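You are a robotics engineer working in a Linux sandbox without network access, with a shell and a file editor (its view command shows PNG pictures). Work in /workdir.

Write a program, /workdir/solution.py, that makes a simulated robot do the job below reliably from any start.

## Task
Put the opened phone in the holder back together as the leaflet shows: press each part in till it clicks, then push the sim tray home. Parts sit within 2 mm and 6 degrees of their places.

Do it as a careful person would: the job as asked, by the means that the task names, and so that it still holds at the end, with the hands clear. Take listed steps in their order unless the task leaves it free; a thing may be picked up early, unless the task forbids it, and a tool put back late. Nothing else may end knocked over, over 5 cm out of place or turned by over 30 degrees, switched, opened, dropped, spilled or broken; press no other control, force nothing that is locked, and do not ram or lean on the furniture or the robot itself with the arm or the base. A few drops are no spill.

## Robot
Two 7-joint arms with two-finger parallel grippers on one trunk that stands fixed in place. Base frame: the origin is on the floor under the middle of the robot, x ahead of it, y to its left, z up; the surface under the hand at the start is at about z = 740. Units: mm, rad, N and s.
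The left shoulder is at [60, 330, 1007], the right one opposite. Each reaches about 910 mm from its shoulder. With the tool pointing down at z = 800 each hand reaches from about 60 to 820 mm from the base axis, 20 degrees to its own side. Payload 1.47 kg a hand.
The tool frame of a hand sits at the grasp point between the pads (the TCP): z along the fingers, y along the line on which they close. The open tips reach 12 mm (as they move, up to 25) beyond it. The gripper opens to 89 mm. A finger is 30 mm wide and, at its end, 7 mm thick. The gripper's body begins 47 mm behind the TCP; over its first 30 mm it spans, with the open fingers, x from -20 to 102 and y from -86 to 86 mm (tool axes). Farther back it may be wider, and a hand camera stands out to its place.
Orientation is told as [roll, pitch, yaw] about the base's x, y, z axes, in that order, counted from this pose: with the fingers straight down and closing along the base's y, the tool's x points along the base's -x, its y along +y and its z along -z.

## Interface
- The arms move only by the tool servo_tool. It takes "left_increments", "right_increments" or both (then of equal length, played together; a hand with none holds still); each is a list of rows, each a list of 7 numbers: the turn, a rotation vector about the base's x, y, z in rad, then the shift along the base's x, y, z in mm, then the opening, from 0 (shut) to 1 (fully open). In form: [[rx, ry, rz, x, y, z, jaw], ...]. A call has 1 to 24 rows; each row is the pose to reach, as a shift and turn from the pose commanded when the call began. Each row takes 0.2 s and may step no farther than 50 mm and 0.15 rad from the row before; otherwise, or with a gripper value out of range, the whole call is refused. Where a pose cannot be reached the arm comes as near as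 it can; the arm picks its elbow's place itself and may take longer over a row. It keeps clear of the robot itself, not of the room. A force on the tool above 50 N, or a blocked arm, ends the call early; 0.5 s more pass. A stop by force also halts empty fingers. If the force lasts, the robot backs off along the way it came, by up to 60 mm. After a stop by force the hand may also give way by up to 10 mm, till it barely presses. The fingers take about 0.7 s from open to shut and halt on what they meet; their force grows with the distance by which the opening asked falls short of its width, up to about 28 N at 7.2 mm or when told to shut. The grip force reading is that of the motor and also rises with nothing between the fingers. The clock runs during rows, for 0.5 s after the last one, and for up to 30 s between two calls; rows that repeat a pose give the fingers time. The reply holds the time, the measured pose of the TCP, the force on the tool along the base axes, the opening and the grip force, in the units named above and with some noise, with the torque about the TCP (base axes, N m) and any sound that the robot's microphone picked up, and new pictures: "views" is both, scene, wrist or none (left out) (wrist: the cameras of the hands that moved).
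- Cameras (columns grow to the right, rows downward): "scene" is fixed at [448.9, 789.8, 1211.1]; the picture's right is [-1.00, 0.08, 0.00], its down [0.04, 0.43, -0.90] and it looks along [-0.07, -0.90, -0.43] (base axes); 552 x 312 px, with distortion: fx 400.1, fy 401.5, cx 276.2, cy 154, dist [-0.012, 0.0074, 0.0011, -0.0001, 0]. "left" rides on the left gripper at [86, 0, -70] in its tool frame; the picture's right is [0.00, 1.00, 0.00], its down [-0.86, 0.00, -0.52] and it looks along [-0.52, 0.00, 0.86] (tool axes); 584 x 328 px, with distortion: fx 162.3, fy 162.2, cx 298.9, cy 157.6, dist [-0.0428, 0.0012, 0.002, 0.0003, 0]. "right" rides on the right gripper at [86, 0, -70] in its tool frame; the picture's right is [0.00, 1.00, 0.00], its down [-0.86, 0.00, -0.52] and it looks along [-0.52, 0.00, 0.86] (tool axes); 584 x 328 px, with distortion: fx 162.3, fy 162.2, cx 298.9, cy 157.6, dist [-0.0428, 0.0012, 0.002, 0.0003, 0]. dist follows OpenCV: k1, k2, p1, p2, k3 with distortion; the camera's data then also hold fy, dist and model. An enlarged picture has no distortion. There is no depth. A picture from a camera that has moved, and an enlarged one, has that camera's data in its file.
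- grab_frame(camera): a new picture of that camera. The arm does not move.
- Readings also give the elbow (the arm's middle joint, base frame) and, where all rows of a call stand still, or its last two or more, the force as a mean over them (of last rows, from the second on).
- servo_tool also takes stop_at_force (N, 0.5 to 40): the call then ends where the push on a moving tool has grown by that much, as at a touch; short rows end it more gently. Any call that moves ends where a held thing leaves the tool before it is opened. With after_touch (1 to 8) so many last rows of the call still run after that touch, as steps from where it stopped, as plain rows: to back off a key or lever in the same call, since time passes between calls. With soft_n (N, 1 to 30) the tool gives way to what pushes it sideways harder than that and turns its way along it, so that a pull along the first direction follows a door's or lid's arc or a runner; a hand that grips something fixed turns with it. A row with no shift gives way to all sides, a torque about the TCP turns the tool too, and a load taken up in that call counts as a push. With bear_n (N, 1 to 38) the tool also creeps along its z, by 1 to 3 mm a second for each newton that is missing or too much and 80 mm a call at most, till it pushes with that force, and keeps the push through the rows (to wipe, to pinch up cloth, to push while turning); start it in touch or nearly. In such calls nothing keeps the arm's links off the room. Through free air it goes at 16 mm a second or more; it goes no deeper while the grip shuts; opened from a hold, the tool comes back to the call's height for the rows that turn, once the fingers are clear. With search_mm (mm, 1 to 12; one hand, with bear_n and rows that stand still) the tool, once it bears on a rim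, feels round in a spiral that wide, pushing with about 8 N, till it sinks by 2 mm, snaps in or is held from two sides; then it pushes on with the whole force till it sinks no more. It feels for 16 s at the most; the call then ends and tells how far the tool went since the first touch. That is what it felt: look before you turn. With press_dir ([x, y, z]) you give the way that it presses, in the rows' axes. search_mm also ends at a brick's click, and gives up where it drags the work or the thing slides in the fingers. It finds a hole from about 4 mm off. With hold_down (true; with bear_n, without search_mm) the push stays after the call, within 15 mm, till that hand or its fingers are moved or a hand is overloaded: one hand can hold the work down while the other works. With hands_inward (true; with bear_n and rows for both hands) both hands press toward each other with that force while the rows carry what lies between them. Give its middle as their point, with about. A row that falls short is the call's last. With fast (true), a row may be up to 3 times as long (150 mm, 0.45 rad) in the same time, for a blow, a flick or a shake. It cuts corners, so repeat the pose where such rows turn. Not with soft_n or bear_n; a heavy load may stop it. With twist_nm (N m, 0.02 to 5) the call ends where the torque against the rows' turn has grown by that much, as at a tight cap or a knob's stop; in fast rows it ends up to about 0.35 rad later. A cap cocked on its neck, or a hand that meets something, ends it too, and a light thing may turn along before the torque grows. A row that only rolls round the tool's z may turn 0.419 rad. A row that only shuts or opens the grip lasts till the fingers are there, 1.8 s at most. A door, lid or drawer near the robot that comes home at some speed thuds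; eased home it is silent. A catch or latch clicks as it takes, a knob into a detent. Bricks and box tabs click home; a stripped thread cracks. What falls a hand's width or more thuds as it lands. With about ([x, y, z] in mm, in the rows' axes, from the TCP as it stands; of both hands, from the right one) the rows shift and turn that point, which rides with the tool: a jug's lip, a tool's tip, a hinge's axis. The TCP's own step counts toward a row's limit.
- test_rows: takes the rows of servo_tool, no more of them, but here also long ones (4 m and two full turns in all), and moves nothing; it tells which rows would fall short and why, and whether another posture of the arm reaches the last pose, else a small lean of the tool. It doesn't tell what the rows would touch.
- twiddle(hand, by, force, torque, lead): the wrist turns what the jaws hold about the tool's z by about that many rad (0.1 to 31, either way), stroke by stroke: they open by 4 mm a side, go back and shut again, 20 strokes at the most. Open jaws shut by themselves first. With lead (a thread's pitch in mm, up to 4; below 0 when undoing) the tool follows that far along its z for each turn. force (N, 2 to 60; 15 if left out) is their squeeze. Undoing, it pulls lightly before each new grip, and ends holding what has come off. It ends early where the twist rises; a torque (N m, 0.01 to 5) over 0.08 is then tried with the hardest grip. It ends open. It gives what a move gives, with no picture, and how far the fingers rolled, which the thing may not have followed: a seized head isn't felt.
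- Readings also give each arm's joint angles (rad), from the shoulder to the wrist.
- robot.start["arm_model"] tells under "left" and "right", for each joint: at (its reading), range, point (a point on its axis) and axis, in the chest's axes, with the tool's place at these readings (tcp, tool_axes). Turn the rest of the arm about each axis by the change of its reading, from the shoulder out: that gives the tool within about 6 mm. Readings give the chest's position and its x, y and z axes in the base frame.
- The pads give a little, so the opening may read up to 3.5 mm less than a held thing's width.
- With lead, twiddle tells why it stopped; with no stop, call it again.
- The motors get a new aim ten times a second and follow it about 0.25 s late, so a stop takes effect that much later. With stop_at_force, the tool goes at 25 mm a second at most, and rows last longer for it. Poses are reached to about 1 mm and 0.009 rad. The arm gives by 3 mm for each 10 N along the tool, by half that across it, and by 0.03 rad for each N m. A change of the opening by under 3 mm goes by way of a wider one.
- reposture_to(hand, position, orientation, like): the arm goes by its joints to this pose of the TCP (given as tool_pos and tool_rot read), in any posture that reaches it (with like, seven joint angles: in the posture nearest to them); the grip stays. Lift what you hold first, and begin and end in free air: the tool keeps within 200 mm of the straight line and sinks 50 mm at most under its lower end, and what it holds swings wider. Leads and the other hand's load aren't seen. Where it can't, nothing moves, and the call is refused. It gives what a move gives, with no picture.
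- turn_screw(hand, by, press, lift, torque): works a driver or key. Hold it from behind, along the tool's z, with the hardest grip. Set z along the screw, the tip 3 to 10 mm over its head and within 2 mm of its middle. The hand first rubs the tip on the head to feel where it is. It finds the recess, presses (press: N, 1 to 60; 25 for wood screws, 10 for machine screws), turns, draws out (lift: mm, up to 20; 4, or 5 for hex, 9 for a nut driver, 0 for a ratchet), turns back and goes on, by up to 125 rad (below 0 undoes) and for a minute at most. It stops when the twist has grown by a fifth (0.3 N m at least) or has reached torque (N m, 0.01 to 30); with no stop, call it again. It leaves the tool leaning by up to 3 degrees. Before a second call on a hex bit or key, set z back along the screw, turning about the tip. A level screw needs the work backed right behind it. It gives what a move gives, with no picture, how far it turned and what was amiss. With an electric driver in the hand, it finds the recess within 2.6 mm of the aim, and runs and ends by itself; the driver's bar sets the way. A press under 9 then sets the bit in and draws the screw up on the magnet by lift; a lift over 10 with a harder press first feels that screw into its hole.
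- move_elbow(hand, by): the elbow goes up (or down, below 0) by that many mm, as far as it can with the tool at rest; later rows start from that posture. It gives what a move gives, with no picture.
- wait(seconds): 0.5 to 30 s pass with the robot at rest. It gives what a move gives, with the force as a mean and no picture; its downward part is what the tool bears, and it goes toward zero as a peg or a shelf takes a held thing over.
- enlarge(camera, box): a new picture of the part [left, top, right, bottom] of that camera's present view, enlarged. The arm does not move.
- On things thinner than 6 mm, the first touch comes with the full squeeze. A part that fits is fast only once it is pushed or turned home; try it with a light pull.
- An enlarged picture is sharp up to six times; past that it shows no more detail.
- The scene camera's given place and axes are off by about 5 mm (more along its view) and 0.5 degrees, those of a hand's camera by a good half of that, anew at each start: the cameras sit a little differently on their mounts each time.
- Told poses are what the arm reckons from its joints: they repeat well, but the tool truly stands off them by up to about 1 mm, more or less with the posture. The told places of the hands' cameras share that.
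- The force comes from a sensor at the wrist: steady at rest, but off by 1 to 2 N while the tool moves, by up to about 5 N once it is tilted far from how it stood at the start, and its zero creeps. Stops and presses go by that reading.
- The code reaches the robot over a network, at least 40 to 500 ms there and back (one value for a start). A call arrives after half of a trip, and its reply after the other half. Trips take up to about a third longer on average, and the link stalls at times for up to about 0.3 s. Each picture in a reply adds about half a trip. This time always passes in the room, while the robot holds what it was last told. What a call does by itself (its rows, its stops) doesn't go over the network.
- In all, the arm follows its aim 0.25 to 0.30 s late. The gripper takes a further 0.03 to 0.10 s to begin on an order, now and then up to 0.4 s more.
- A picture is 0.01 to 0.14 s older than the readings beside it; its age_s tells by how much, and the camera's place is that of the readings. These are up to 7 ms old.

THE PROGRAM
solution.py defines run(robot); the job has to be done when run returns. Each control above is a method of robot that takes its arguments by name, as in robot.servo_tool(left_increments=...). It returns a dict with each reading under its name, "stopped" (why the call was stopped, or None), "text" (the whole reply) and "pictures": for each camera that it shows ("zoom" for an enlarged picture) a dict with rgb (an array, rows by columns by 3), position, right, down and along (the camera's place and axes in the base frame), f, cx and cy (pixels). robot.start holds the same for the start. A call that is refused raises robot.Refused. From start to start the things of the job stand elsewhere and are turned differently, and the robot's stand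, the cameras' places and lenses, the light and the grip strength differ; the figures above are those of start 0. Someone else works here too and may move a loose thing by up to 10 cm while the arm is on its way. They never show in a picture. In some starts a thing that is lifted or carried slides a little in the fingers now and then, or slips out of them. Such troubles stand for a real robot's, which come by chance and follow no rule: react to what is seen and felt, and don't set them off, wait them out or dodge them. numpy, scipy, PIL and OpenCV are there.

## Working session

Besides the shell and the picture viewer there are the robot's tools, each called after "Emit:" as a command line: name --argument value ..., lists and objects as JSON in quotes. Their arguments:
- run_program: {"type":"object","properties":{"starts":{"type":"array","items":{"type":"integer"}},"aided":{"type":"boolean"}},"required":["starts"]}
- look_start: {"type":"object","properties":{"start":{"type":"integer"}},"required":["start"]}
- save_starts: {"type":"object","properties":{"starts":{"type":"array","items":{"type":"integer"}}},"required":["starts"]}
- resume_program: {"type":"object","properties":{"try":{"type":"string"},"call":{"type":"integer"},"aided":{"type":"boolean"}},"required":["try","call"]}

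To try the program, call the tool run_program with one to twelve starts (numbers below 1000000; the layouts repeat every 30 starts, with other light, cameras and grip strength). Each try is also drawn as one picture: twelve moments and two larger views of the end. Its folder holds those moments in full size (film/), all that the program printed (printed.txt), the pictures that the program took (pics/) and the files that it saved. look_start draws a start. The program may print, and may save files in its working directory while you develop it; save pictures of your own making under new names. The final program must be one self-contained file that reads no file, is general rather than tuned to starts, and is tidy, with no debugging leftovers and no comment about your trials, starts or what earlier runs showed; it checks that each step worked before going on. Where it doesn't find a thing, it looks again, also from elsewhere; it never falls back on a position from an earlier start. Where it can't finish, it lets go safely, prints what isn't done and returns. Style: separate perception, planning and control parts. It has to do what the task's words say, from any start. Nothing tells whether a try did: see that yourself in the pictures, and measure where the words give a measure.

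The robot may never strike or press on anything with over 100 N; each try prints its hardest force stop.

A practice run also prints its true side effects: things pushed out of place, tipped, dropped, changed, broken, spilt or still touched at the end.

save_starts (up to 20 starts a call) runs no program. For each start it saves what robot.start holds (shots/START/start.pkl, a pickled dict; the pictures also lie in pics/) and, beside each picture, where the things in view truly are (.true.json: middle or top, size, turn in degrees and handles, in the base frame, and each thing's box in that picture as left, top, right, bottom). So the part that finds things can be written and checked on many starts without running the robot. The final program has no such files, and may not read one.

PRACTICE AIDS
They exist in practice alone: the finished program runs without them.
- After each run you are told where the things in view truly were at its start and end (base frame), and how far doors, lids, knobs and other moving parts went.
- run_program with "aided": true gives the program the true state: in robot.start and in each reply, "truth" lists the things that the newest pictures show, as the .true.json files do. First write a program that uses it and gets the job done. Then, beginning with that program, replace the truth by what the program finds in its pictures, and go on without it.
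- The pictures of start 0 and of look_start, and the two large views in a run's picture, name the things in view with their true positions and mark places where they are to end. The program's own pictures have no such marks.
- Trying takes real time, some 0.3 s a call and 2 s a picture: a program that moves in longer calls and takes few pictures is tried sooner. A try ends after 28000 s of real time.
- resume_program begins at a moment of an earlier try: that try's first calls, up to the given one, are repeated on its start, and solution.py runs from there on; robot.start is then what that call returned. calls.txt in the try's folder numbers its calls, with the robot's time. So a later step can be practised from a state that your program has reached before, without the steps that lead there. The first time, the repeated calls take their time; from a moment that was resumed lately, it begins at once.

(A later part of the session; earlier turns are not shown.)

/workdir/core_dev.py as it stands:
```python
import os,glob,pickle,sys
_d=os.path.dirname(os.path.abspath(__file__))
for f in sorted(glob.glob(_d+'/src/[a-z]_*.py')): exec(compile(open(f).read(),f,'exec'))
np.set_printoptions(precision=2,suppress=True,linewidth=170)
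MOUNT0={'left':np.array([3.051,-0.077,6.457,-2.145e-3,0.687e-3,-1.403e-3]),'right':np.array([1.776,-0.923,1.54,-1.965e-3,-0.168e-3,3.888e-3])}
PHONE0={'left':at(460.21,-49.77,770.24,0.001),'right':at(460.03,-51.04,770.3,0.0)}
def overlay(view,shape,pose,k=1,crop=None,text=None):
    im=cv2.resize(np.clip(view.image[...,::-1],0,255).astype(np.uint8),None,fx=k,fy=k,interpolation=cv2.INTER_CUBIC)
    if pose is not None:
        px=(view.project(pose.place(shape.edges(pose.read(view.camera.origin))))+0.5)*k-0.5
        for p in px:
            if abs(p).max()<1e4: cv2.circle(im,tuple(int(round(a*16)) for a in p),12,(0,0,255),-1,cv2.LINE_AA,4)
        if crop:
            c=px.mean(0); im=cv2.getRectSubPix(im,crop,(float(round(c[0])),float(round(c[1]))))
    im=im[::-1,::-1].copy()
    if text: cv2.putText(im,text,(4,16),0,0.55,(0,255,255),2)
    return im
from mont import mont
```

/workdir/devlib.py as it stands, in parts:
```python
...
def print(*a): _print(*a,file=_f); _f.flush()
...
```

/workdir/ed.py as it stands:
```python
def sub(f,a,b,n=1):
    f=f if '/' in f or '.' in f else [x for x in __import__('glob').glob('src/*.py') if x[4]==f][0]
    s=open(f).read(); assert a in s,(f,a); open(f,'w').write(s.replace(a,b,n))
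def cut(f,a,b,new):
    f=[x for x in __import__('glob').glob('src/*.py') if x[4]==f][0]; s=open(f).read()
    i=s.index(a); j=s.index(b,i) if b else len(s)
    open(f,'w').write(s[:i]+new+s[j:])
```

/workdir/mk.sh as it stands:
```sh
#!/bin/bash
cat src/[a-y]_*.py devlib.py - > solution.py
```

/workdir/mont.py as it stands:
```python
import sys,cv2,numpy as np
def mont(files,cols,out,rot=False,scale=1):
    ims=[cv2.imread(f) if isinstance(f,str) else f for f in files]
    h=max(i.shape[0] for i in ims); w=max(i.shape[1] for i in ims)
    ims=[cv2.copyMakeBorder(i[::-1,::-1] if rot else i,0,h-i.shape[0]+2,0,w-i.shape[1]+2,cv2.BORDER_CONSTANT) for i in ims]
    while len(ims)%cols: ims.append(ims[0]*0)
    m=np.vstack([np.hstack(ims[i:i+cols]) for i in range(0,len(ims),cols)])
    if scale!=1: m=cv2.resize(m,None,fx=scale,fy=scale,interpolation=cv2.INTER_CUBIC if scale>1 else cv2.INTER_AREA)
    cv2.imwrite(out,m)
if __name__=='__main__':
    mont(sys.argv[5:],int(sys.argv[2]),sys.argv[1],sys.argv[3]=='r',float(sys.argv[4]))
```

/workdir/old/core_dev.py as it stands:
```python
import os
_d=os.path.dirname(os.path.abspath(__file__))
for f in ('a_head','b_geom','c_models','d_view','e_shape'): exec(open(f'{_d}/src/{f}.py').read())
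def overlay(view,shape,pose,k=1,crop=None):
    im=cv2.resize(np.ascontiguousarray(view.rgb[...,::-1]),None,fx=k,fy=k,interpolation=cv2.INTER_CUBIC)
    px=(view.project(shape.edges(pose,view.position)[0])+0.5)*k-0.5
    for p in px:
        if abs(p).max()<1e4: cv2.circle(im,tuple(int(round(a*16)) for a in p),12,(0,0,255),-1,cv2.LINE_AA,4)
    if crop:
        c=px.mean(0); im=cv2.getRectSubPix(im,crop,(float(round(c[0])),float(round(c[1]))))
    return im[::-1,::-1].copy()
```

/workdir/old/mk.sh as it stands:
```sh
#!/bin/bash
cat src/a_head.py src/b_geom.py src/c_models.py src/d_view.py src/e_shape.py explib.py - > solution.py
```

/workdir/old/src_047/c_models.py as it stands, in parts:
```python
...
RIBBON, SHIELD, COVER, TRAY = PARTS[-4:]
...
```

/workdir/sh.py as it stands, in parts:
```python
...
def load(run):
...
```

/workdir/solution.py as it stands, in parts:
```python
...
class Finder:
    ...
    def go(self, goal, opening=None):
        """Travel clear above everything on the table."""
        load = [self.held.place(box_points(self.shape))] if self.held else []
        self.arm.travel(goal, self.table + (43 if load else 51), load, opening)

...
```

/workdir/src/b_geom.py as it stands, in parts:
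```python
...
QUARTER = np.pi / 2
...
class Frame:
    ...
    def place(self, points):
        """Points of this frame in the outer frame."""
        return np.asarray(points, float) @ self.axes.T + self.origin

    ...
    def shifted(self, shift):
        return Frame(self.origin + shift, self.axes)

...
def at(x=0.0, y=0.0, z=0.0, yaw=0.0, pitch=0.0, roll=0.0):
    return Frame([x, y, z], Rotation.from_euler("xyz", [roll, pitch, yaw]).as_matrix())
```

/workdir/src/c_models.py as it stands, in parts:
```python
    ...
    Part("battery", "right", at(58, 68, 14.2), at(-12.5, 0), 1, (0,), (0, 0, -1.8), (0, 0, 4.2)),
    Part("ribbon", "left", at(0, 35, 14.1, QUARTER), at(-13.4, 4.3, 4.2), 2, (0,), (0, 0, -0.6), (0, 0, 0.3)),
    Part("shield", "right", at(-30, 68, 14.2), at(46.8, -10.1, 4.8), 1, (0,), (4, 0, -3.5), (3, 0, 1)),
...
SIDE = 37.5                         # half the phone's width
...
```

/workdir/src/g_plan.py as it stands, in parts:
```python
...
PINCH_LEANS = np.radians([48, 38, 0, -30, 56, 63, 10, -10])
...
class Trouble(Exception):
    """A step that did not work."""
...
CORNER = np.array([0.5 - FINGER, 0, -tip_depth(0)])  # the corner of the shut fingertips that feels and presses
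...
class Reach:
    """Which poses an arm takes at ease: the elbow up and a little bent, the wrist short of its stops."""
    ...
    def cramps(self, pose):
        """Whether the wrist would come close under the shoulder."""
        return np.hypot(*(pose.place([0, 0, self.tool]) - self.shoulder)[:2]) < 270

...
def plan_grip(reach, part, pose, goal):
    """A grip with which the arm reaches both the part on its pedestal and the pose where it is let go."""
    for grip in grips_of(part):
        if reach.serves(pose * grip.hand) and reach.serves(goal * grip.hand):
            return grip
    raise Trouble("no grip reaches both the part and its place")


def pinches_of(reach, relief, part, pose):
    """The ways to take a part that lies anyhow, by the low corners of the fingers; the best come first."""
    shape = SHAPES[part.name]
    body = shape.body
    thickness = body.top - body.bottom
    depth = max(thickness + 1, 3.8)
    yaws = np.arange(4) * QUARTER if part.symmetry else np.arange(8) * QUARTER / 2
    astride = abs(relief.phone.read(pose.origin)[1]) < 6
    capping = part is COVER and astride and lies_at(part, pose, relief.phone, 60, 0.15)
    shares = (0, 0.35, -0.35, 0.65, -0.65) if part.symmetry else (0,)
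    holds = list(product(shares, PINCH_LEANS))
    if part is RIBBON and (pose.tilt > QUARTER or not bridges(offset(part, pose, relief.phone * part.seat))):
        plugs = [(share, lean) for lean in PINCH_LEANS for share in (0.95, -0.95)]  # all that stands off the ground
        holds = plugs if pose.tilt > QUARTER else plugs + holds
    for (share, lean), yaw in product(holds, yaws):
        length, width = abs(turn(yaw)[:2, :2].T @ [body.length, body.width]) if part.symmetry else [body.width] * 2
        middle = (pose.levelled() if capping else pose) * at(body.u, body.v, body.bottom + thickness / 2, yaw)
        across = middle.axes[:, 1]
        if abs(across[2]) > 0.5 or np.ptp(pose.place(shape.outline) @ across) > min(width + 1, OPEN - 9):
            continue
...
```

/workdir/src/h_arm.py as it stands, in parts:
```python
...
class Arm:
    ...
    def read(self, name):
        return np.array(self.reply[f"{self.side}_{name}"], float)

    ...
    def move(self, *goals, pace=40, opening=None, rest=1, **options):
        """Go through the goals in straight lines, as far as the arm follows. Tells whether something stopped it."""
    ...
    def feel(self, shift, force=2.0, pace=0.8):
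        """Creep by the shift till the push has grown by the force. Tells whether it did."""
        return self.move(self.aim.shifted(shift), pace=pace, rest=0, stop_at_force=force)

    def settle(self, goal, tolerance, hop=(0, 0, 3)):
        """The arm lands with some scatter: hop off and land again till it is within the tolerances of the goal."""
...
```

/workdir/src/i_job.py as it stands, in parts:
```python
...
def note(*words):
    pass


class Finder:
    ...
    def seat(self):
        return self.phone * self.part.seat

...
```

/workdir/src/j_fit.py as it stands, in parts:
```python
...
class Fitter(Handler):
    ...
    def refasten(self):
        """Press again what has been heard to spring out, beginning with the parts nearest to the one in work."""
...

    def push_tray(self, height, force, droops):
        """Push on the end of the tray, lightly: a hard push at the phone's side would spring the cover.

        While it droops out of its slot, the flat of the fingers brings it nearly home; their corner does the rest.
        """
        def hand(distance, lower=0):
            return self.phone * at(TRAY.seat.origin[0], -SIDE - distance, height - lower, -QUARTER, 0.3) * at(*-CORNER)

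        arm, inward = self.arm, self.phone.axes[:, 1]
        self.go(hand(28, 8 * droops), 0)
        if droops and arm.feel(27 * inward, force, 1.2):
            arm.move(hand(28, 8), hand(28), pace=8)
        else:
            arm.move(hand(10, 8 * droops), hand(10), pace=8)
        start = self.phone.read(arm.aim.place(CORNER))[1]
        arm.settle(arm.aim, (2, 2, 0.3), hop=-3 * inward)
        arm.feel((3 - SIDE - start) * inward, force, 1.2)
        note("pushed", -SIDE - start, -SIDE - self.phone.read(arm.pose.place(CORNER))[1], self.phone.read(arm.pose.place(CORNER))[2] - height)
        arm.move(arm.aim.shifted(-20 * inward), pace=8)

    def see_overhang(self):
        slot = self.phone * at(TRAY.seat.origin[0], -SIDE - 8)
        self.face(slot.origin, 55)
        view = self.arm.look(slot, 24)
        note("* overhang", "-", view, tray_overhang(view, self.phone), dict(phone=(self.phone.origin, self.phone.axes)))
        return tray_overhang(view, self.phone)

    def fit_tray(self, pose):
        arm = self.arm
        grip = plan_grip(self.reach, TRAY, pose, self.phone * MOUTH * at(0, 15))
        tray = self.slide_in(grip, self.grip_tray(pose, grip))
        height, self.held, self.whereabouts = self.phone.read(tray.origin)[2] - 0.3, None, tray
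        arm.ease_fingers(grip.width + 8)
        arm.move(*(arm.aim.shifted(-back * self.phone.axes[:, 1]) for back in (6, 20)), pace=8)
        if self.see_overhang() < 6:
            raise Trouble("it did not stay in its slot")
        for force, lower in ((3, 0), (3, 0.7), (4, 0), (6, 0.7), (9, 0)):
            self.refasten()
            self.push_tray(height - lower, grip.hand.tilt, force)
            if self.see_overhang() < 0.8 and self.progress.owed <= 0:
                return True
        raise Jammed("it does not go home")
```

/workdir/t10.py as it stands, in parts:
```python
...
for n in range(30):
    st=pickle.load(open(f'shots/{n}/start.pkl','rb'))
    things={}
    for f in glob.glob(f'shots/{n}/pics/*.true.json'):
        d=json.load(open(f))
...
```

```bash
cd /workdir; python - <<'E'
from ed import *
cut('j','    def push_tray(','    def see_overhang','''    def push_tray(self, height, start, end, force):
        """Push on the end of the tray, with the fingers' corner at that height, between two distances from the phone.

        The push is light: a hard one at the phone's side would spring the cover.
        """
        arm, inward = self.arm, self.phone.axes[:, 1]
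        hand = self.phone * at(TRAY.seat.origin[0], -SIDE - start, height, -QUARTER, 0.3) * at(*-CORNER)
        self.go(hand, 0)
        arm.settle(hand, (2, 2, 0.3), hop=-3 * inward)
        arm.feel((start - end) * inward, force, 1.2)
        note("pushed", -SIDE - self.phone.read(arm.pose.place(CORNER))[1], self.phone.read(arm.pose.place(CORNER))[2] - height, bool(arm.reply["stopped"]))
        arm.move(arm.aim.shifted(-20 * inward), pace=8)

''')
cut('j','''        if self.see_overhang() < 6:
''','''            if self.see_overhang() < 0.8''','''        overhang = self.see_overhang()
        for force in (3, 4, 6):
            if overhang > 6:  # its end droops, so the flat of the fingers brings it nearly home
                self.push_tray(height - 8, overhang + 8, 1, force)
                overhang = self.see_overhang()
        if overhang < 1.5:
            raise Trouble("it did not stay in its slot")
        for force, lower in ((3, 0), (3, 0.7), (4, 0), (6, 0.7), (9, 0)):
            self.refasten()
            self.push_tray(height - lower, overhang + 8, -3, force)
''')
sub('g','''    shares = (0, 0.35, -0.35, 0.65, -0.65) if part.symmetry else (0,)
    holds = list(product(shares, PINCH_LEANS))
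''','''    shares = (-0.65, 0.65, 0) if part is RIBBON else (0, 0.35, -0.35, 0.65, -0.65) if part.symmetry else (0,)
    holds = list(product(shares, PINCH_LEANS))
''')
sub('c','''2, (0,), (0, 0, -0.6), (0, 0, 0.3)),''','''2, (0,), (-32, 0, -0.6), (0, 0, 0.3)),''')
E
cat > t11.py <<'E'
from core_dev import *
import pickle,json,glob
for n in range(30):
    st=pickle.load(open(f'shots/{n}/start.pkl','rb'))
    things={}
    for f in glob.glob(f'shots/{n}/pics/*.true.json'):
        d=json.load(open(f))
        for t in (d if isinstance(d,list) else d.get('things',[])): things[t['name']]=t
    ph=[t for k,t in things.items() if 'opened' in k]; tr=[t for k,t in things.items() if 'ribbon' in k]
    phone=at(*ph[0]['centre'][:2],770.2); pose=at(*tr[0]['centre'][:2],754.2,np.radians(tr[0]['yaw']+90))
    r=Reach(st,'left'); out=[]
    for h in (0,-32,32):
        p=RIBBON._replace(hold=(h,0,-.6)); R0=RIBBON; globals()['RIBBON']=p
        import core_dev; core_dev.RIBBON=p
        g=plan_grip(r,p,pose,phone*p.seat); core_dev.RIBBON=R0
        a=phone*p.seat*g.hand
        out.append((round(np.degrees(g.hand.yaw)),round(np.degrees(np.arcsin(g.hand.axes[0,2]))),r.cramps(a),r.cramps(pose*g.hand)))
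    print(n,phone.origin[:2],*[' '.join(map(str,o)).replace('False','-')+' |' for o in out])
E
python t11.py
```

```text
0 [460. -50.] 0 -30 - - | 0 -30 - - | 0 -30 - - |
1 [ 610. -100.] 0 -30 - - | 0 -30 - - | 0 -30 - - |
2 [610. -50.] 0 -30 - - | 0 -30 - - | 0 -30 - - |
3 [510. -50.] 0 -30 - - | 0 -30 - - | 0 -30 - - |
4 [ 560. -100.] 0 -30 - - | 0 -30 - - | 0 -30 - - |
5 [510. -50.] 0 -30 - - | 0 -30 - - | 0 -30 - - |
6 [510. -50.] 0 -30 - - | 0 -30 - - | 0 -30 - - |
7 [ 610. -100.] 0 -30 - - | 0 -30 - - | 0 -30 - - |
8 [560. -50.] 0 -30 - - | 0 -30 - - | 0 -30 - - |
9 [ 560. -150.] 0 -30 - - | 0 -30 - - | 0 -30 - - |
10 [560. -50.] 0 -30 - - | 0 -30 - - | 0 -30 - - |
11 [560. -50.] 0 -30 - - | 0 -30 - - | 0 -30 - - |
12 [ 660. -100.] 0 -30 - - | 0 -30 - - | 0 -30 - - |
13 [610.  50.] 0 -30 - - | 0 -30 - - | 0 -30 - - |
14 [510.  50.] 0 -30 - - | 0 -30 - - | 0 -30 - - |
15 [ 510. -100.] 0 -30 - - | 0 -30 - - | 0 -30 - - |
16 [560. -50.] 0 -30 - - | 0 -30 - - | 0 -30 - - |
17 [510. -50.] 0 -30 - - | 0 -30 - - | 0 -30 - - |
18 [ 560. -150.] 0 -30 - - | 0 -30 - - | 0 -30 - - |
19 [660.   0.] 0 -30 - - | 0 -30 - - | 0 -30 - - |
20 [460. -50.] 0 -30 - - | 0 -30 - - | 0 -30 - - |
21 [610.  50.] 0 -30 - - | 0 -30 - - | 0 -30 - - |
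22 [ 560. -150.] 0 -30 - - | 0 -30 - - | 0 -30 - - |
23 [ 610. -150.] 0 -30 - - | 0 -30 - - | 0 -30 - - |
24 [560.  50.] 0 -30 - - | 0 -30 - - | 0 -30 - - |
25 [460. -50.] 0 -30 - - | 0 -30 - - | 0 -30 - - |
26 [ 560. -100.] 0 -30 - - | 0 -30 - - | 0 -30 - - |
27 [660.  50.] 0 -30 - - | 0 -30 - - | 0 -30 - - |
28 [ 460. -150.] 0 -30 - - | 0 -30 - - | 0 -30 - - |
29 [610. -50.] 0 -30 - - | 0 -30 - - | 0 -30 - - |
```

```bash
cd /workdir; cat > tail_r.py <<'E'
import random
_grips=grips_of; SHIFT=[0]; BACK=[0]; _F5=Fitter
def grips_of(part):
    for g in _grips(part): yield g._replace(hand=g.hand.shifted([SHIFT[0],0,0])) if part is RIBBON else g
class Fitter(_F5):
    def slide_in(s,grip,bias):
        super().slide_in(grip,bias); a=s.arm
        if BACK[0]: a.move(a.aim.shifted(-BACK[0]*s.phone.axes[:,1]),pace=2); BACK[0]=0
        return a.pose*s.held
_run5=run
def run(robot):
    rnd=random.Random(int(robot.start['pictures']['left']['rgb'].astype(int).sum()))
    SHIFT[0]=rnd.choice([0,64]); BACK[0]=rnd.choice([0,3,4.5,5.5,6.5])
    print('SHIFT',SHIFT,'BACK',BACK); _run5(robot)
E
(cat tail_t.py tail_r.py; echo "LIMIT=1000; ONLY=['main board','charging board','battery','ribbon','cover','sim tray']") | ./mk.sh; python -c "import ast;ast.parse(open('solution.py').read())"
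```

```text
(no output)
```

Emit:
run_program --starts '[577,578,579,580,581,582,583,584,585,586,587,590]' --aided true

```text
start 577: the program ran to its end; ended at 669 s after 332 calls; force stops 0; side effects: none; picture: runs/061_start577/film.png
truly, at the start (base frame, mm): loaded sim tray middle [500.0, -274.0, 755.0], turned -94.0 degrees; green main board middle [638.0, 153.0, 755.0], turned -93.0 degrees; large silver camera middle [635.0, 83.0, 757.0], turned -93.0 degrees; small gold camera middle [632.0, 28.0, 756.0], turned -93.0 degrees; blue charging board middle [519.0, 159.0, 756.0], turned -93.0 degrees; grey loudspeaker middle [515.0, 90.0, 756.0], turned -93.0 degrees; silver phone battery middle [645.0, -289.0, 756.0], turned -94.0 degrees; orange ribbon link middle [577.0, 136.0, 754.0], turned -3.0 degrees; black board shield middle [557.0, -282.0, 755.0], turned -94.0 degrees; teal back cover middle [579.0, -404.0, 759.0], turned -94.0 degrees; opened teal phone middle [610.0, -100.0, 772.0], turned -90.0 degrees; blue large parts mat middle [582.0, -352.0, 750.0], turned -94.0 degrees; blue small parts mat middle [576.0, 101.0, 747.0], turned -93.0 degrees
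truly, at the end (base frame, mm): green main board middle [657.0, -109.0, 773.0], turned -90.0 degrees; large silver camera middle [635.0, 83.0, 757.0], turned -93.0 degrees; small gold camera middle [632.0, 28.0, 756.0], turned -93.0 degrees; blue charging board middle [544.0, -95.0, 772.0], turned -90.0 degrees; grey loudspeaker middle [515.0, 90.0, 756.0], turned -93.0 degrees; orange ribbon link middle [596.0, -95.0, 774.0], turned -89.0 degrees; black board shield middle [557.0, -282.0, 755.0], turned -94.0 degrees; teal back cover middle [610.0, -99.0, 775.0], turned -90.0 degrees; blue large parts mat middle [582.0, -352.0, 750.0], turned -94.0 degrees; opened teal phone middle [610.0, -99.0, 772.0], turned -90.0 degrees; blue small parts mat middle [576.0, 101.0, 747.0], turned -93.0 degrees
FAILED []
real 438 s

start 578: the program ran to its end; ended at 874 s after 387 calls; force stops 0; side effects: none; picture: runs/061_start578/film.png
truly, at the start (base frame, mm): loaded sim tray middle [538.0, -231.0, 755.0], turned -99.0 degrees; green main board middle [634.0, 193.0, 755.0], turned -116.0 degrees; large silver camera middle [604.0, 130.0, 757.0], turned -116.0 degrees; small gold camera middle [580.0, 80.0, 756.0], turned -116.0 degrees; blue charging board middle [526.0, 245.0, 756.0], turned -116.0 degrees; grey loudspeaker middle [496.0, 182.0, 756.0], turned -116.0 degrees; silver phone battery middle [681.0, -259.0, 756.0], turned -99.0 degrees; orange ribbon link middle [571.0, 201.0, 754.0], turned -26.0 degrees; black board shield middle [594.0, -245.0, 755.0], turned -99.0 degrees; teal back cover middle [604.0, -368.0, 759.0], turned -99.0 degrees; blue small parts mat middle [556.0, 170.0, 747.0], turned -116.0 degrees; opened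 teal phone middle [560.0, -50.0, 772.0], turned -90.0 degrees
truly, at the end (base frame, mm): green main board middle [607.0, -59.0, 773.0], turned -90.0 degrees; large silver camera middle [604.0, 130.0, 757.0], turned -116.0 degrees; small gold camera middle [580.0, 80.0, 756.0], turned -116.0 degrees; blue charging board middle [494.0, -45.0, 772.0], turned -90.0 degrees; grey loudspeaker middle [496.0, 182.0, 756.0], turned -116.0 degrees; orange ribbon link middle [547.0, -45.0, 774.0], turned -90.0 degrees; black board shield middle [594.0, -245.0, 755.0], turned -99.0 degrees; teal back cover middle [560.0, -49.0, 775.0], turned -90.0 degrees; blue large parts mat middle [613.0, -317.0, 750.0], turned -99.0 degrees; opened teal phone middle [560.0, -49.0, 772.0], turned -90.0 degrees; blue small parts mat middle [556.0, 170.0, 747.0], turned -116.0 degrees; phone leaflet middle [914.0, -90.0, 873.0], turned -92.0 degrees
FAILED ['TIME UP']
real 1002 s

start 579: the program ran to its end; ended at 706 s after 388 calls; force stops 0; side effects: none; picture: runs/061_start579/film.png
truly, at the start (base frame, mm): loaded sim tray middle [496.0, -306.0, 755.0], turned -74.0 degrees; green main board middle [642.0, 190.0, 755.0], turned -63.0 degrees; large silver camera middle [673.0, 127.0, 757.0], turned -63.0 degrees; small gold camera middle [698.0, 78.0, 756.0], turned -63.0 degrees; blue charging board middle [535.0, 135.0, 756.0], turned -63.0 degrees; grey loudspeaker middle [567.0, 73.0, 756.0], turned -63.0 degrees; silver phone battery middle [638.0, -271.0, 756.0], turned -74.0 degrees; orange ribbon link middle [597.0, 145.0, 754.0], turned 27.0 degrees; black board shield middle [553.0, -295.0, 755.0], turned -74.0 degrees; teal back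 cover middle [615.0, -402.0, 759.0], turned -74.0 degrees; opened teal phone middle [560.0, -150.0, 772.0], turned -90.0 degrees; blue small parts mat middle [613.0, 113.0, 747.0], turned -63.0 degrees; blue large parts mat middle [600.0, -352.0, 750.0], turned -74.0 degrees
truly, at the end (base frame, mm): green main board middle [607.0, -159.0, 773.0], turned -90.0 degrees; large silver camera middle [673.0, 127.0, 757.0], turned -63.0 degrees; small gold camera middle [698.0, 78.0, 756.0], turned -63.0 degrees; blue charging board middle [494.0, -145.0, 772.0], turned -90.0 degrees; grey loudspeaker middle [567.0, 73.0, 756.0], turned -63.0 degrees; silver phone battery middle [547.0, -149.0, 772.0], turned -90.0 degrees; orange ribbon link middle [546.0, -145.0, 774.0], turned -88.0 degrees; black board shield middle [553.0, -295.0, 755.0], turned -74.0 degrees; teal back cover middle [560.0, -149.0, 775.0], turned -90.0 degrees; blue large parts mat middle [600.0, -352.0, 750.0], turned -74.0 degrees; opened teal phone middle [560.0, -149.0, 772.0], turned -90.0 degrees; blue small parts mat middle [613.0, 113.0, 747.0], turned -63.0 degrees
FAILED []
real 484 s

start 580: the program ran to its end; ended at 946 s after 421 calls; force stops 0; side effects: none; picture: runs/061_start580/film.png
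truly, at the start (base frame, mm): loaded sim tray middle [494.0, -186.0, 755.0], turned -91.0 degrees; green main board middle [566.0, 208.0, 755.0], turned -80.0 degrees; large silver camera middle [577.0, 139.0, 757.0], turned -80.0 degrees; small gold camera middle [587.0, 85.0, 756.0], turned -80.0 degrees; black earpiece middle [528.0, 75.0, 756.0], turned -80.0 degrees; blue charging board middle [447.0, 188.0, 756.0], turned -80.0 degrees; grey loudspeaker middle [459.0, 119.0, 756.0], turned -80.0 degrees; silver phone battery middle [640.0, -192.0, 756.0], turned -91.0 degrees; orange ribbon link middle [510.0, 178.0, 754.0], turned 10.0 degrees; black board shield middle [552.0, -191.0, 755.0], turned -91.0 degrees; teal back cover middle [580.0, -311.0, 759.0], turned -91.0 degrees; opened teal phone middle [560.0, -50.0, 772.0], turned -90.0 degrees; blue small parts mat middle [516.0, 144.0, 747.0], turned -80.0 degrees; blue large parts mat middle [581.0, -259.0, 750.0], turned -91.0 degrees; phone leaflet middle [857.0, -135.0, 873.0], turned -89.0 degrees
truly, at the end (base frame, mm): loaded sim tray middle [607.0, -76.0, 771.0], turned -90.0 degrees; green main board middle [607.0, -60.0, 773.0], turned -89.0 degrees; large silver camera middle [577.0, 139.0, 757.0], turned -80.0 degrees; small gold camera middle [587.0, 85.0, 756.0], turned -80.0 degrees; black earpiece middle [528.0, 75.0, 756.0], turned -80.0 degrees; round vibration motor middle [469.0, 64.0, 756.0], turned -80.0 degrees; blue charging board middle [494.0, -45.0, 772.0], turned -91.0 degrees; grey loudspeaker middle [459.0, 119.0, 756.0], turned -80.0 degrees; orange ribbon link middle [546.0, -45.0, 774.0], turned -90.0 degrees; black board shield middle [552.0, -191.0, 755.0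], turned -91.0 degrees; teal back cover middle [560.0, -50.0, 775.0], turned -90.0 degrees; opened teal phone middle [560.0, -50.0, 772.0], turned -90.0 degrees; blue large parts mat middle [581.0, -259.0, 750.0], turned -91.0 degrees; phone leaflet middle [857.0, -135.0, 873.0], turned -89.0 degrees; blue small parts mat middle [516.0, 144.0, 747.0], turned -80.0 degrees
FAILED ['TIME UP']
real 1006 s

start 581: the program ran to its end; ended at 710 s after 357 calls; force stops 0; side effects: none; picture: runs/061_start581/film.png
truly, at the start (base frame, mm): loaded sim tray middle [548.0, -181.0, 755.0], turned -86.0 degrees; green main board middle [679.0, 177.0, 755.0], turned -119.0 degrees; large silver camera middle [645.0, 116.0, 757.0], turned -119.0 degrees; small gold camera middle [619.0, 68.0, 756.0], turned -119.0 degrees; black earpiece middle [566.0, 97.0, 756.0], turned -119.0 degrees; blue charging board middle [574.0, 236.0, 756.0], turned -119.0 degrees; grey loudspeaker middle [540.0, 175.0, 756.0], turned -119.0 degrees; silver phone battery middle [694.0, -175.0, 756.0], turned -86.0 degrees; orange ribbon link middle [617.0, 189.0, 754.0], turned -29.0 degrees; black board shield middle [606.0, -181.0, 755.0], turned -86.0 degrees; teal back cover middle [643.0, -299.0, 759.0], turned -86.0 degrees; opened teal phone middle [560.0, -50.0, 772.0], turned -90.0 degrees; blue large parts mat middle [640.0, -247.0, 750.0], turned -86.0 degrees; blue small parts mat middle [600.0, 159.0, 747.0], turned -119.0 degrees
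truly, at the end (base frame, mm): loaded sim tray middle [607.0, -73.0, 771.0], turned -90.0 degrees; green main board middle [607.0, -59.0, 773.0], turned -90.0 degrees; large silver camera middle [645.0, 116.0, 757.0], turned -119.0 degrees; small gold camera middle [619.0, 68.0, 756.0], turned -119.0 degrees; black earpiece middle [566.0, 97.0, 756.0], turned -119.0 degrees; blue charging board middle [494.0, -45.0, 772.0], turned -91.0 degrees; grey loudspeaker middle [540.0, 175.0, 756.0], turned -119.0 degrees; silver phone battery middle [547.0, -49.0, 772.0], turned -90.0 degrees; orange ribbon link middle [546.0, -45.0, 774.0], turned -90.0 degrees; black board shield middle [606.0, -181.0, 755.0], turned -86.0 degrees; teal back cover middle [560.0, -49.0, 775.0], turned -90.0 degrees; blue large parts mat middle [640.0, -247.0, 750.0], turned -86.0 degrees; blue small parts mat middle [600.0, 159.0, 747.0], turned -119.0 degrees; opened teal phone middle [560.0, -49.0, 772.0], turned -90.0 degrees
FAILED []
real 454 s

start 582: the program ran to its end; ended at 992 s after 385 calls; force stops 0; side effects: none; picture: runs/061_start582/film.png
truly, at the start (base frame, mm): loaded sim tray middle [592.0, -266.0, 755.0], turned -85.0 degrees; green main board middle [762.0, 177.0, 755.0], turned -112.0 degrees; large silver camera middle [737.0, 112.0, 757.0], turned -112.0 degrees; small gold camera middle [716.0, 61.0, 756.0], turned -112.0 degrees; blue charging board middle [651.0, 222.0, 756.0], turned -112.0 degrees; grey loudspeaker middle [625.0, 156.0, 756.0], turned -112.0 degrees; silver phone battery middle [738.0, -258.0, 756.0], turned -85.0 degrees; orange ribbon link middle [699.0, 181.0, 754.0], turned -22.0 degrees; black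 board shield middle [651.0, -265.0, 755.0], turned -85.0 degrees; teal back cover middle [690.0, -382.0, 759.0], turned -85.0 degrees; blue small parts mat middle [686.0, 148.0, 747.0], turned -112.0 degrees; opened teal phone middle [660.0, -100.0, 772.0], turned -90.0 degrees; blue large parts mat middle [686.0, -330.0, 750.0], turned -85.0 degrees
truly, at the end (base frame, mm): green main board middle [708.0, -109.0, 773.0], turned -90.0 degrees; large silver camera middle [737.0, 112.0, 757.0], turned -112.0 degrees; small gold camera middle [716.0, 61.0, 756.0], turned -112.0 degrees; black earpiece middle [661.0, 83.0, 756.0], turned -112.0 degrees; blue charging board middle [595.0, -95.0, 772.0], turned -90.0 degrees; grey loudspeaker middle [625.0, 156.0, 756.0], turned -112.0 degrees; orange ribbon link middle [647.0, -95.0, 774.0], turned -89.0 degrees; black board shield middle [651.0, -265.0, 755.0], turned -85.0 degrees; teal back cover middle [660.0, -99.0, 775.0], turned -90.0 degrees; blue large parts mat middle [686.0, -330.0, 750.0], turned -85.0 degrees; opened teal phone middle [660.0, -99.0, 772.0], turned -90.0 degrees; blue small parts mat middle [686.0, 148.0, 747.0], turned -112.0 degrees; phone leaflet middle [987.0, -149.0, 873.0], turned -84.0 degrees
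FAILED ['TIME UP']
real 1002 s

start 583: the program ran to its end; ended at 917 s after 401 calls; force stops 0; side effects: none; picture: runs/061_start583/film.png
truly, at the start (base frame, mm): loaded sim tray middle [587.0, -136.0, 755.0], turned -101.0 degrees; green main board middle [616.0, 330.0, 755.0], turned -73.0 degrees; large silver camera middle [636.0, 263.0, 757.0], turned -73.0 degrees; small gold camera middle [652.0, 210.0, 756.0], turned -73.0 degrees; black earpiece middle [595.0, 193.0, 756.0], turned -73.0 degrees; blue charging board middle [501.0, 295.0, 756.0], turned -73.0 degrees; grey loudspeaker middle [522.0, 228.0, 756.0], turned -73.0 degrees; silver phone battery middle [730.0, -169.0, 756.0], turned -101.0 degrees; orange ribbon link middle [565.0, 293.0, 754.0], turned 17.0 degrees; black board shield middle [644.0, -152.0, 755.0], turned -101.0 degrees; teal back cover middle [650.0, -275.0, 759.0], turned -101.0 degrees; opened teal phone middle [610.0, 50.0, 772.0], turned -90.0 degrees; blue small parts mat middle [575.0, 260.0, 747.0], turned -73.0 degrees; blue large parts mat middle [660.0, -224.0, 750.0], turned -101.0 degrees
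truly, at the end (base frame, mm): loaded sim tray middle [657.0, 25.0, 771.0], turned -90.0 degrees; green main board middle [657.0, 41.0, 773.0], turned -89.0 degrees; large silver camera middle [637.0, 263.0, 757.0], turned -73.0 degrees; small gold camera middle [652.0, 210.0, 756.0], turned -73.0 degrees; black earpiece middle [595.0, 193.0, 756.0], turned -73.0 degrees; round vibration motor middle [537.0, 175.0, 756.0], turned -73.0 degrees; blue charging board middle [544.0, 55.0, 772.0], turned -90.0 degrees; grey loudspeaker middle [522.0, 228.0, 756.0], turned -73.0 degrees; orange ribbon link middle [596.0, 55.0, 774.0], turned -91.0 degrees; black board shield middle [644.0, -152.0, 755.0], turned -101.0 degrees; teal back cover middle [610.0, 51.0, 775.0], turned -90.0 degrees; blue small parts mat middle [575.0, 260.0, 747.0], turned -73.0 degrees; blue large parts mat middle [660.0, -224.0, 750.0], turned -101.0 degrees; opened teal phone middle [610.0, 51.0, 772.0], turned -90.0 degrees
FAILED ['sim tray:False']
real 995 s

start 584: the program ran to its end; ended at 933 s after 384 calls; force stops 0; side effects: none; picture: runs/061_start584/film.png
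truly, at the start (base frame, mm): loaded sim tray middle [461.0, -131.0, 755.0], turned -76.0 degrees; green main board middle [510.0, 351.0, 755.0], turned -60.0 degrees; large silver camera middle [545.0, 291.0, 757.0], turned -60.0 degrees; small gold camera middle [573.0, 243.0, 756.0], turned -60.0 degrees; blue charging board middle [406.0, 291.0, 756.0], turned -60.0 degrees; grey loudspeaker middle [441.0, 230.0, 756.0], turned -60.0 degrees; silver phone battery middle [604.0, -101.0, 756.0], turned -76.0 degrees; orange ribbon link middle [468.0, 304.0, 754.0], turned 30.0 degrees; black board shield middle [518.0, -121.0, 755.0], turned -76.0 degrees; teal back cover middle [576.0, -231.0, 759.0], turned -76.0 degrees; opened teal phone middle [510.0, 50.0, 772.0], turned -90.0 degrees; blue large parts mat middle [563.0, -180.0, 750.0], turned -76.0 degrees; blue small parts mat middle [486.0, 274.0, 747.0], turned -60.0 degrees
truly, at the end (base frame, mm): green main board middle [557.0, 41.0, 773.0], turned -90.0 degrees; large silver camera middle [545.0, 291.0, 757.0], turned -60.0 degrees; round vibration motor middle [469.0, 183.0, 756.0], turned -60.0 degrees; blue charging board middle [444.0, 55.0, 772.0], turned -90.0 degrees; grey loudspeaker middle [441.0, 230.0, 756.0], turned -60.0 degrees; orange ribbon link middle [496.0, 55.0, 774.0], turned -88.0 degrees; black board shield middle [518.0, -121.0, 755.0], turned -76.0 degrees; teal back cover middle [510.0, 50.0, 775.0], turned -90.0 degrees; opened teal phone middle [510.0, 50.0, 772.0], turned -90.0 degrees; blue small parts mat middle [486.0, 274.0, 747.0], turned -60.0 degrees; blue large parts mat middle [563.0, -180.0, 750.0], turned -76.0 degrees; phone leaflet middle [874.0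, 62.0, 873.0], turned -90.0 degrees
FAILED ['TIME UP']
real 1002 s

start 585: the program ran to its end; ended at 535 s after 281 calls; force stops 0; side effects: none; picture: runs/061_start585/film.png
truly, at the start (base frame, mm): loaded sim tray middle [512.0, -245.0, 755.0], turned -120.0 degrees; green main board middle [563.0, 237.0, 755.0], turned -79.0 degrees; large silver camera middle [576.0, 169.0, 757.0], turned -79.0 degrees; small gold camera middle [587.0, 115.0, 756.0], turned -79.0 degrees; black earpiece middle [528.0, 103.0, 756.0], turned -79.0 degrees; blue charging board middle [445.0, 214.0, 756.0], turned -79.0 degrees; grey loudspeaker middle [459.0, 145.0, 756.0], turned -79.0 degrees; silver phone battery middle [637.0, -321.0, 756.0], turned -120.0 degrees; orange ribbon link middle [508.0, 206.0, 754.0], turned 11.0 degrees; black board shield middle [561.0, -277.0, 755.0], turned -120.0 degrees; teal back cover middle [527.0, -397.0, 759.0], turned -120.0 degrees; opened teal phone middle [510.0, -100.0, 772.0], turned -90.0 degrees; blue small parts mat middle [514.0, 172.0, 747.0], turned -79.0 degrees; blue large parts mat middle [553.0, -351.0, 750.0], turned -120.0 degrees
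truly, at the end (base frame, mm): loaded sim tray middle [558.0, -123.0, 771.0], turned -90.0 degrees; green main board middle [558.0, -109.0, 773.0], turned -90.0 degrees; large silver camera middle [576.0, 169.0, 757.0], turned -79.0 degrees; small gold camera middle [587.0, 115.0, 756.0], turned -79.0 degrees; black earpiece middle [528.0, 103.0, 756.0], turned -79.0 degrees; blue charging board middle [445.0, -95.0, 772.0], turned -90.0 degrees; grey loudspeaker middle [459.0, 145.0, 756.0], turned -79.0 degrees; orange ribbon link middle [497.0, -95.0, 774.0], turned -91.0 degrees; black board shield middle [561.0, -277.0, 755.0], turned -120.0 degrees; teal back cover middle [510.0, -100.0, 775.0], turned -90.0 degrees; blue large parts mat middle [553.0, -351.0, 750.0], turned -120.0 degrees; blue small parts mat middle [514.0, 172.0, 747.0], turned -79.0 degrees; opened teal phone middle [510.0, -100.0, 772.0], turned -90.0 degrees
FAILED []
real 380 s

start 586: the program ran to its end; ended at 919 s after 419 calls; force stops 0; side effects: none; picture: runs/061_start586/film.png
truly, at the start (base frame, mm): loaded sim tray middle [482.0, -216.0, 755.0], turned -77.0 degrees; green main board middle [540.0, 271.0, 755.0], turned -55.0 degrees; large silver camera middle [580.0, 214.0, 757.0], turned -55.0 degrees; small gold camera middle [611.0, 168.0, 756.0], turned -55.0 degrees; blue charging board middle [441.0, 203.0, 756.0], turned -55.0 degrees; grey loudspeaker middle [481.0, 146.0, 756.0], turned -55.0 degrees; silver phone battery middle [625.0, -186.0, 756.0], turned -77.0 degrees; orange ribbon link middle [502.0, 221.0, 754.0], turned 35.0 degrees; black board shield middle [540.0, -206.0, 755.0], turned -77.0 degrees; teal back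 cover middle [597.0, -316.0, 759.0], turned -77.0 degrees; blue small parts mat middle [522.0, 192.0, 747.0], turned -55.0 degrees; opened teal phone middle [560.0, -50.0, 772.0], turned -90.0 degrees; blue large parts mat middle [585.0, -265.0, 750.0], turned -77.0 degrees
truly, at the end (base frame, mm): loaded sim tray middle [607.0, -76.0, 771.0], turned -90.0 degrees; green main board middle [607.0, -60.0, 773.0], turned -90.0 degrees; large silver camera middle [580.0, 214.0, 757.0], turned -55.0 degrees; small gold camera middle [611.0, 168.0, 756.0], turned -55.0 degrees; black earpiece middle [561.0, 134.0, 756.0], turned -55.0 degrees; round vibration motor middle [512.0, 100.0, 756.0], turned -55.0 degrees; blue charging board middle [494.0, -45.0, 772.0], turned -91.0 degrees; grey loudspeaker middle [481.0, 146.0, 756.0], turned -55.0 degrees; orange ribbon link middle [546.0, -45.0, 774.0], turned -87.0 degrees; black board shield middle [540.0, -206.0, 755.0], turned -77.0 degrees; teal back cover middle [560.0, -50.0, 775.0], turned -90.0 degrees; opened teal phone middle [560.0, -50.0, 772.0], turned -90.0 degrees; blue large parts mat middle [585.0, -265.0, 750.0], turned -77.0 degrees; phone leaflet middle [882.0, 16.0, 873.0], turned -98.0 degrees; blue small parts mat middle [522.0, 192.0, 747.0], turned -55.0 degrees
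FAILED ['TIME UP']
real 1003 s

start 587: the program ran to its end; ended at 569 s after 304 calls; force stops 0; side effects: none; picture: runs/061_start587/film.png
truly, at the start (base frame, mm): loaded sim tray middle [424.0, -245.0, 755.0], turned -78.0 degrees; green main board middle [638.0, 195.0, 755.0], turned -117.0 degrees; large silver camera middle [607.0, 133.0, 757.0], turned -117.0 degrees; small gold camera middle [582.0, 84.0, 756.0], turned -117.0 degrees; black earpiece middle [528.0, 111.0, 756.0], turned -117.0 degrees; blue charging board middle [532.0, 250.0, 756.0], turned -117.0 degrees; grey loudspeaker middle [500.0, 188.0, 756.0], turned -117.0 degrees; silver phone battery middle [568.0, -219.0, 756.0], turned -78.0 degrees; orange ribbon link middle [576.0, 205.0, 754.0], turned -27.0 degrees; black board shield middle [482.0, -237.0, 755.0], turned -78.0 degrees; teal back cover middle [536.0, -349.0, 759.0], turned -78.0 degrees; opened teal phone middle [510.0, -50.0, 772.0], turned -90.0 degrees; blue large parts mat middle [525.0, -298.0, 750.0], turned -78.0 degrees; blue small parts mat middle [560.0, 174.0, 747.0], turned -117.0 degrees
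truly, at the end (base frame, mm): loaded sim tray middle [558.0, -73.0, 771.0], turned -90.0 degrees; green main board middle [558.0, -59.0, 773.0], turned -90.0 degrees; large silver camera middle [607.0, 133.0, 757.0], turned -117.0 degrees; small gold camera middle [582.0, 84.0, 756.0], turned -117.0 degrees; black earpiece middle [528.0, 111.0, 756.0], turned -117.0 degrees; blue charging board middle [445.0, -45.0, 772.0], turned -91.0 degrees; grey loudspeaker middle [500.0, 188.0, 756.0], turned -117.0 degrees; orange ribbon link middle [497.0, -45.0, 774.0], turned -89.0 degrees; black board shield middle [482.0, -237.0, 755.0], turned -78.0 degrees; teal back cover middle [510.0, -50.0, 775.0], turned -90.0 degrees; blue large parts mat middle [525.0, -298.0, 750.0], turned -78.0 degrees; blue small parts mat middle [560.0, 174.0, 747.0], turned -117.0 degrees; opened teal phone middle [510.0, -50.0, 772.0], turned -90.0 degrees
FAILED []
real 380 s

start 590: the program ran to its end; ended at 960 s after 416 calls; force stops 0; side effects: none; picture: runs/061_start590/film.png
truly, at the start (base frame, mm): loaded sim tray middle [409.0, -197.0, 755.0], turned -115.0 degrees; green main board middle [434.0, 249.0, 755.0], turned -89.0 degrees; large silver camera middle [435.0, 179.0, 757.0], turned -89.0 degrees; small gold camera middle [435.0, 124.0, 756.0], turned -89.0 degrees; black earpiece middle [375.0, 123.0, 756.0], turned -89.0 degrees; round vibration motor middle [315.0, 123.0, 756.0], turned -89.0 degrees; blue charging board middle [314.0, 248.0, 756.0], turned -89.0 degrees; grey loudspeaker middle [315.0, 178.0, 756.0], turned -89.0 degrees; silver phone battery middle [541.0, -262.0, 756.0], turned -115.0 degrees; orange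 ribbon link middle [374.0, 228.0, 754.0], turned 1.0 degrees; black board shield middle [461.0, -225.0, 755.0], turned -115.0 degrees; teal back cover middle [438.0, -347.0, 759.0], turned -115.0 degrees; opened teal phone middle [460.0, -50.0, 772.0], turned -90.0 degrees; blue small parts mat middle [374.0, 193.0, 747.0], turned -89.0 degrees; phone leaflet middle [743.0, -132.0, 873.0], turned -89.0 degrees; blue large parts mat middle [459.0, -300.0, 750.0], turned -115.0 degrees
truly, at the end (base frame, mm): green main board middle [507.0, -60.0, 773.0], turned -90.0 degrees; large silver camera middle [435.0, 179.0, 757.0], turned -89.0 degrees; small gold camera middle [435.0, 124.0, 756.0], turned -89.0 degrees; black earpiece middle [375.0, 123.0, 756.0], turned -89.0 degrees; round vibration motor middle [315.0, 123.0, 756.0], turned -89.0 degrees; blue charging board middle [394.0, -45.0, 772.0], turned -91.0 degrees; grey loudspeaker middle [315.0, 178.0, 756.0], turned -89.0 degrees; orange ribbon link middle [447.0, -45.0, 774.0], turned -90.0 degrees; black board shield middle [461.0, -225.0, 755.0], turned -115.0 degrees; teal back cover middle [460.0, -50.0, 775.0], turned -90.0 degrees; opened teal phone middle [460.0, -50.0, 772.0], turned -90.0 degrees; blue small parts mat middle [374.0, 193.0, 747.0], turned -89.0 degrees; phone leaflet middle [743.0, -132.0, 873.0], turned -89.0 degrees; blue large parts mat middle [459.0, -300.0, 750.0], turned -115.0 degrees
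FAILED ['TIME UP']
real 1004 s
```

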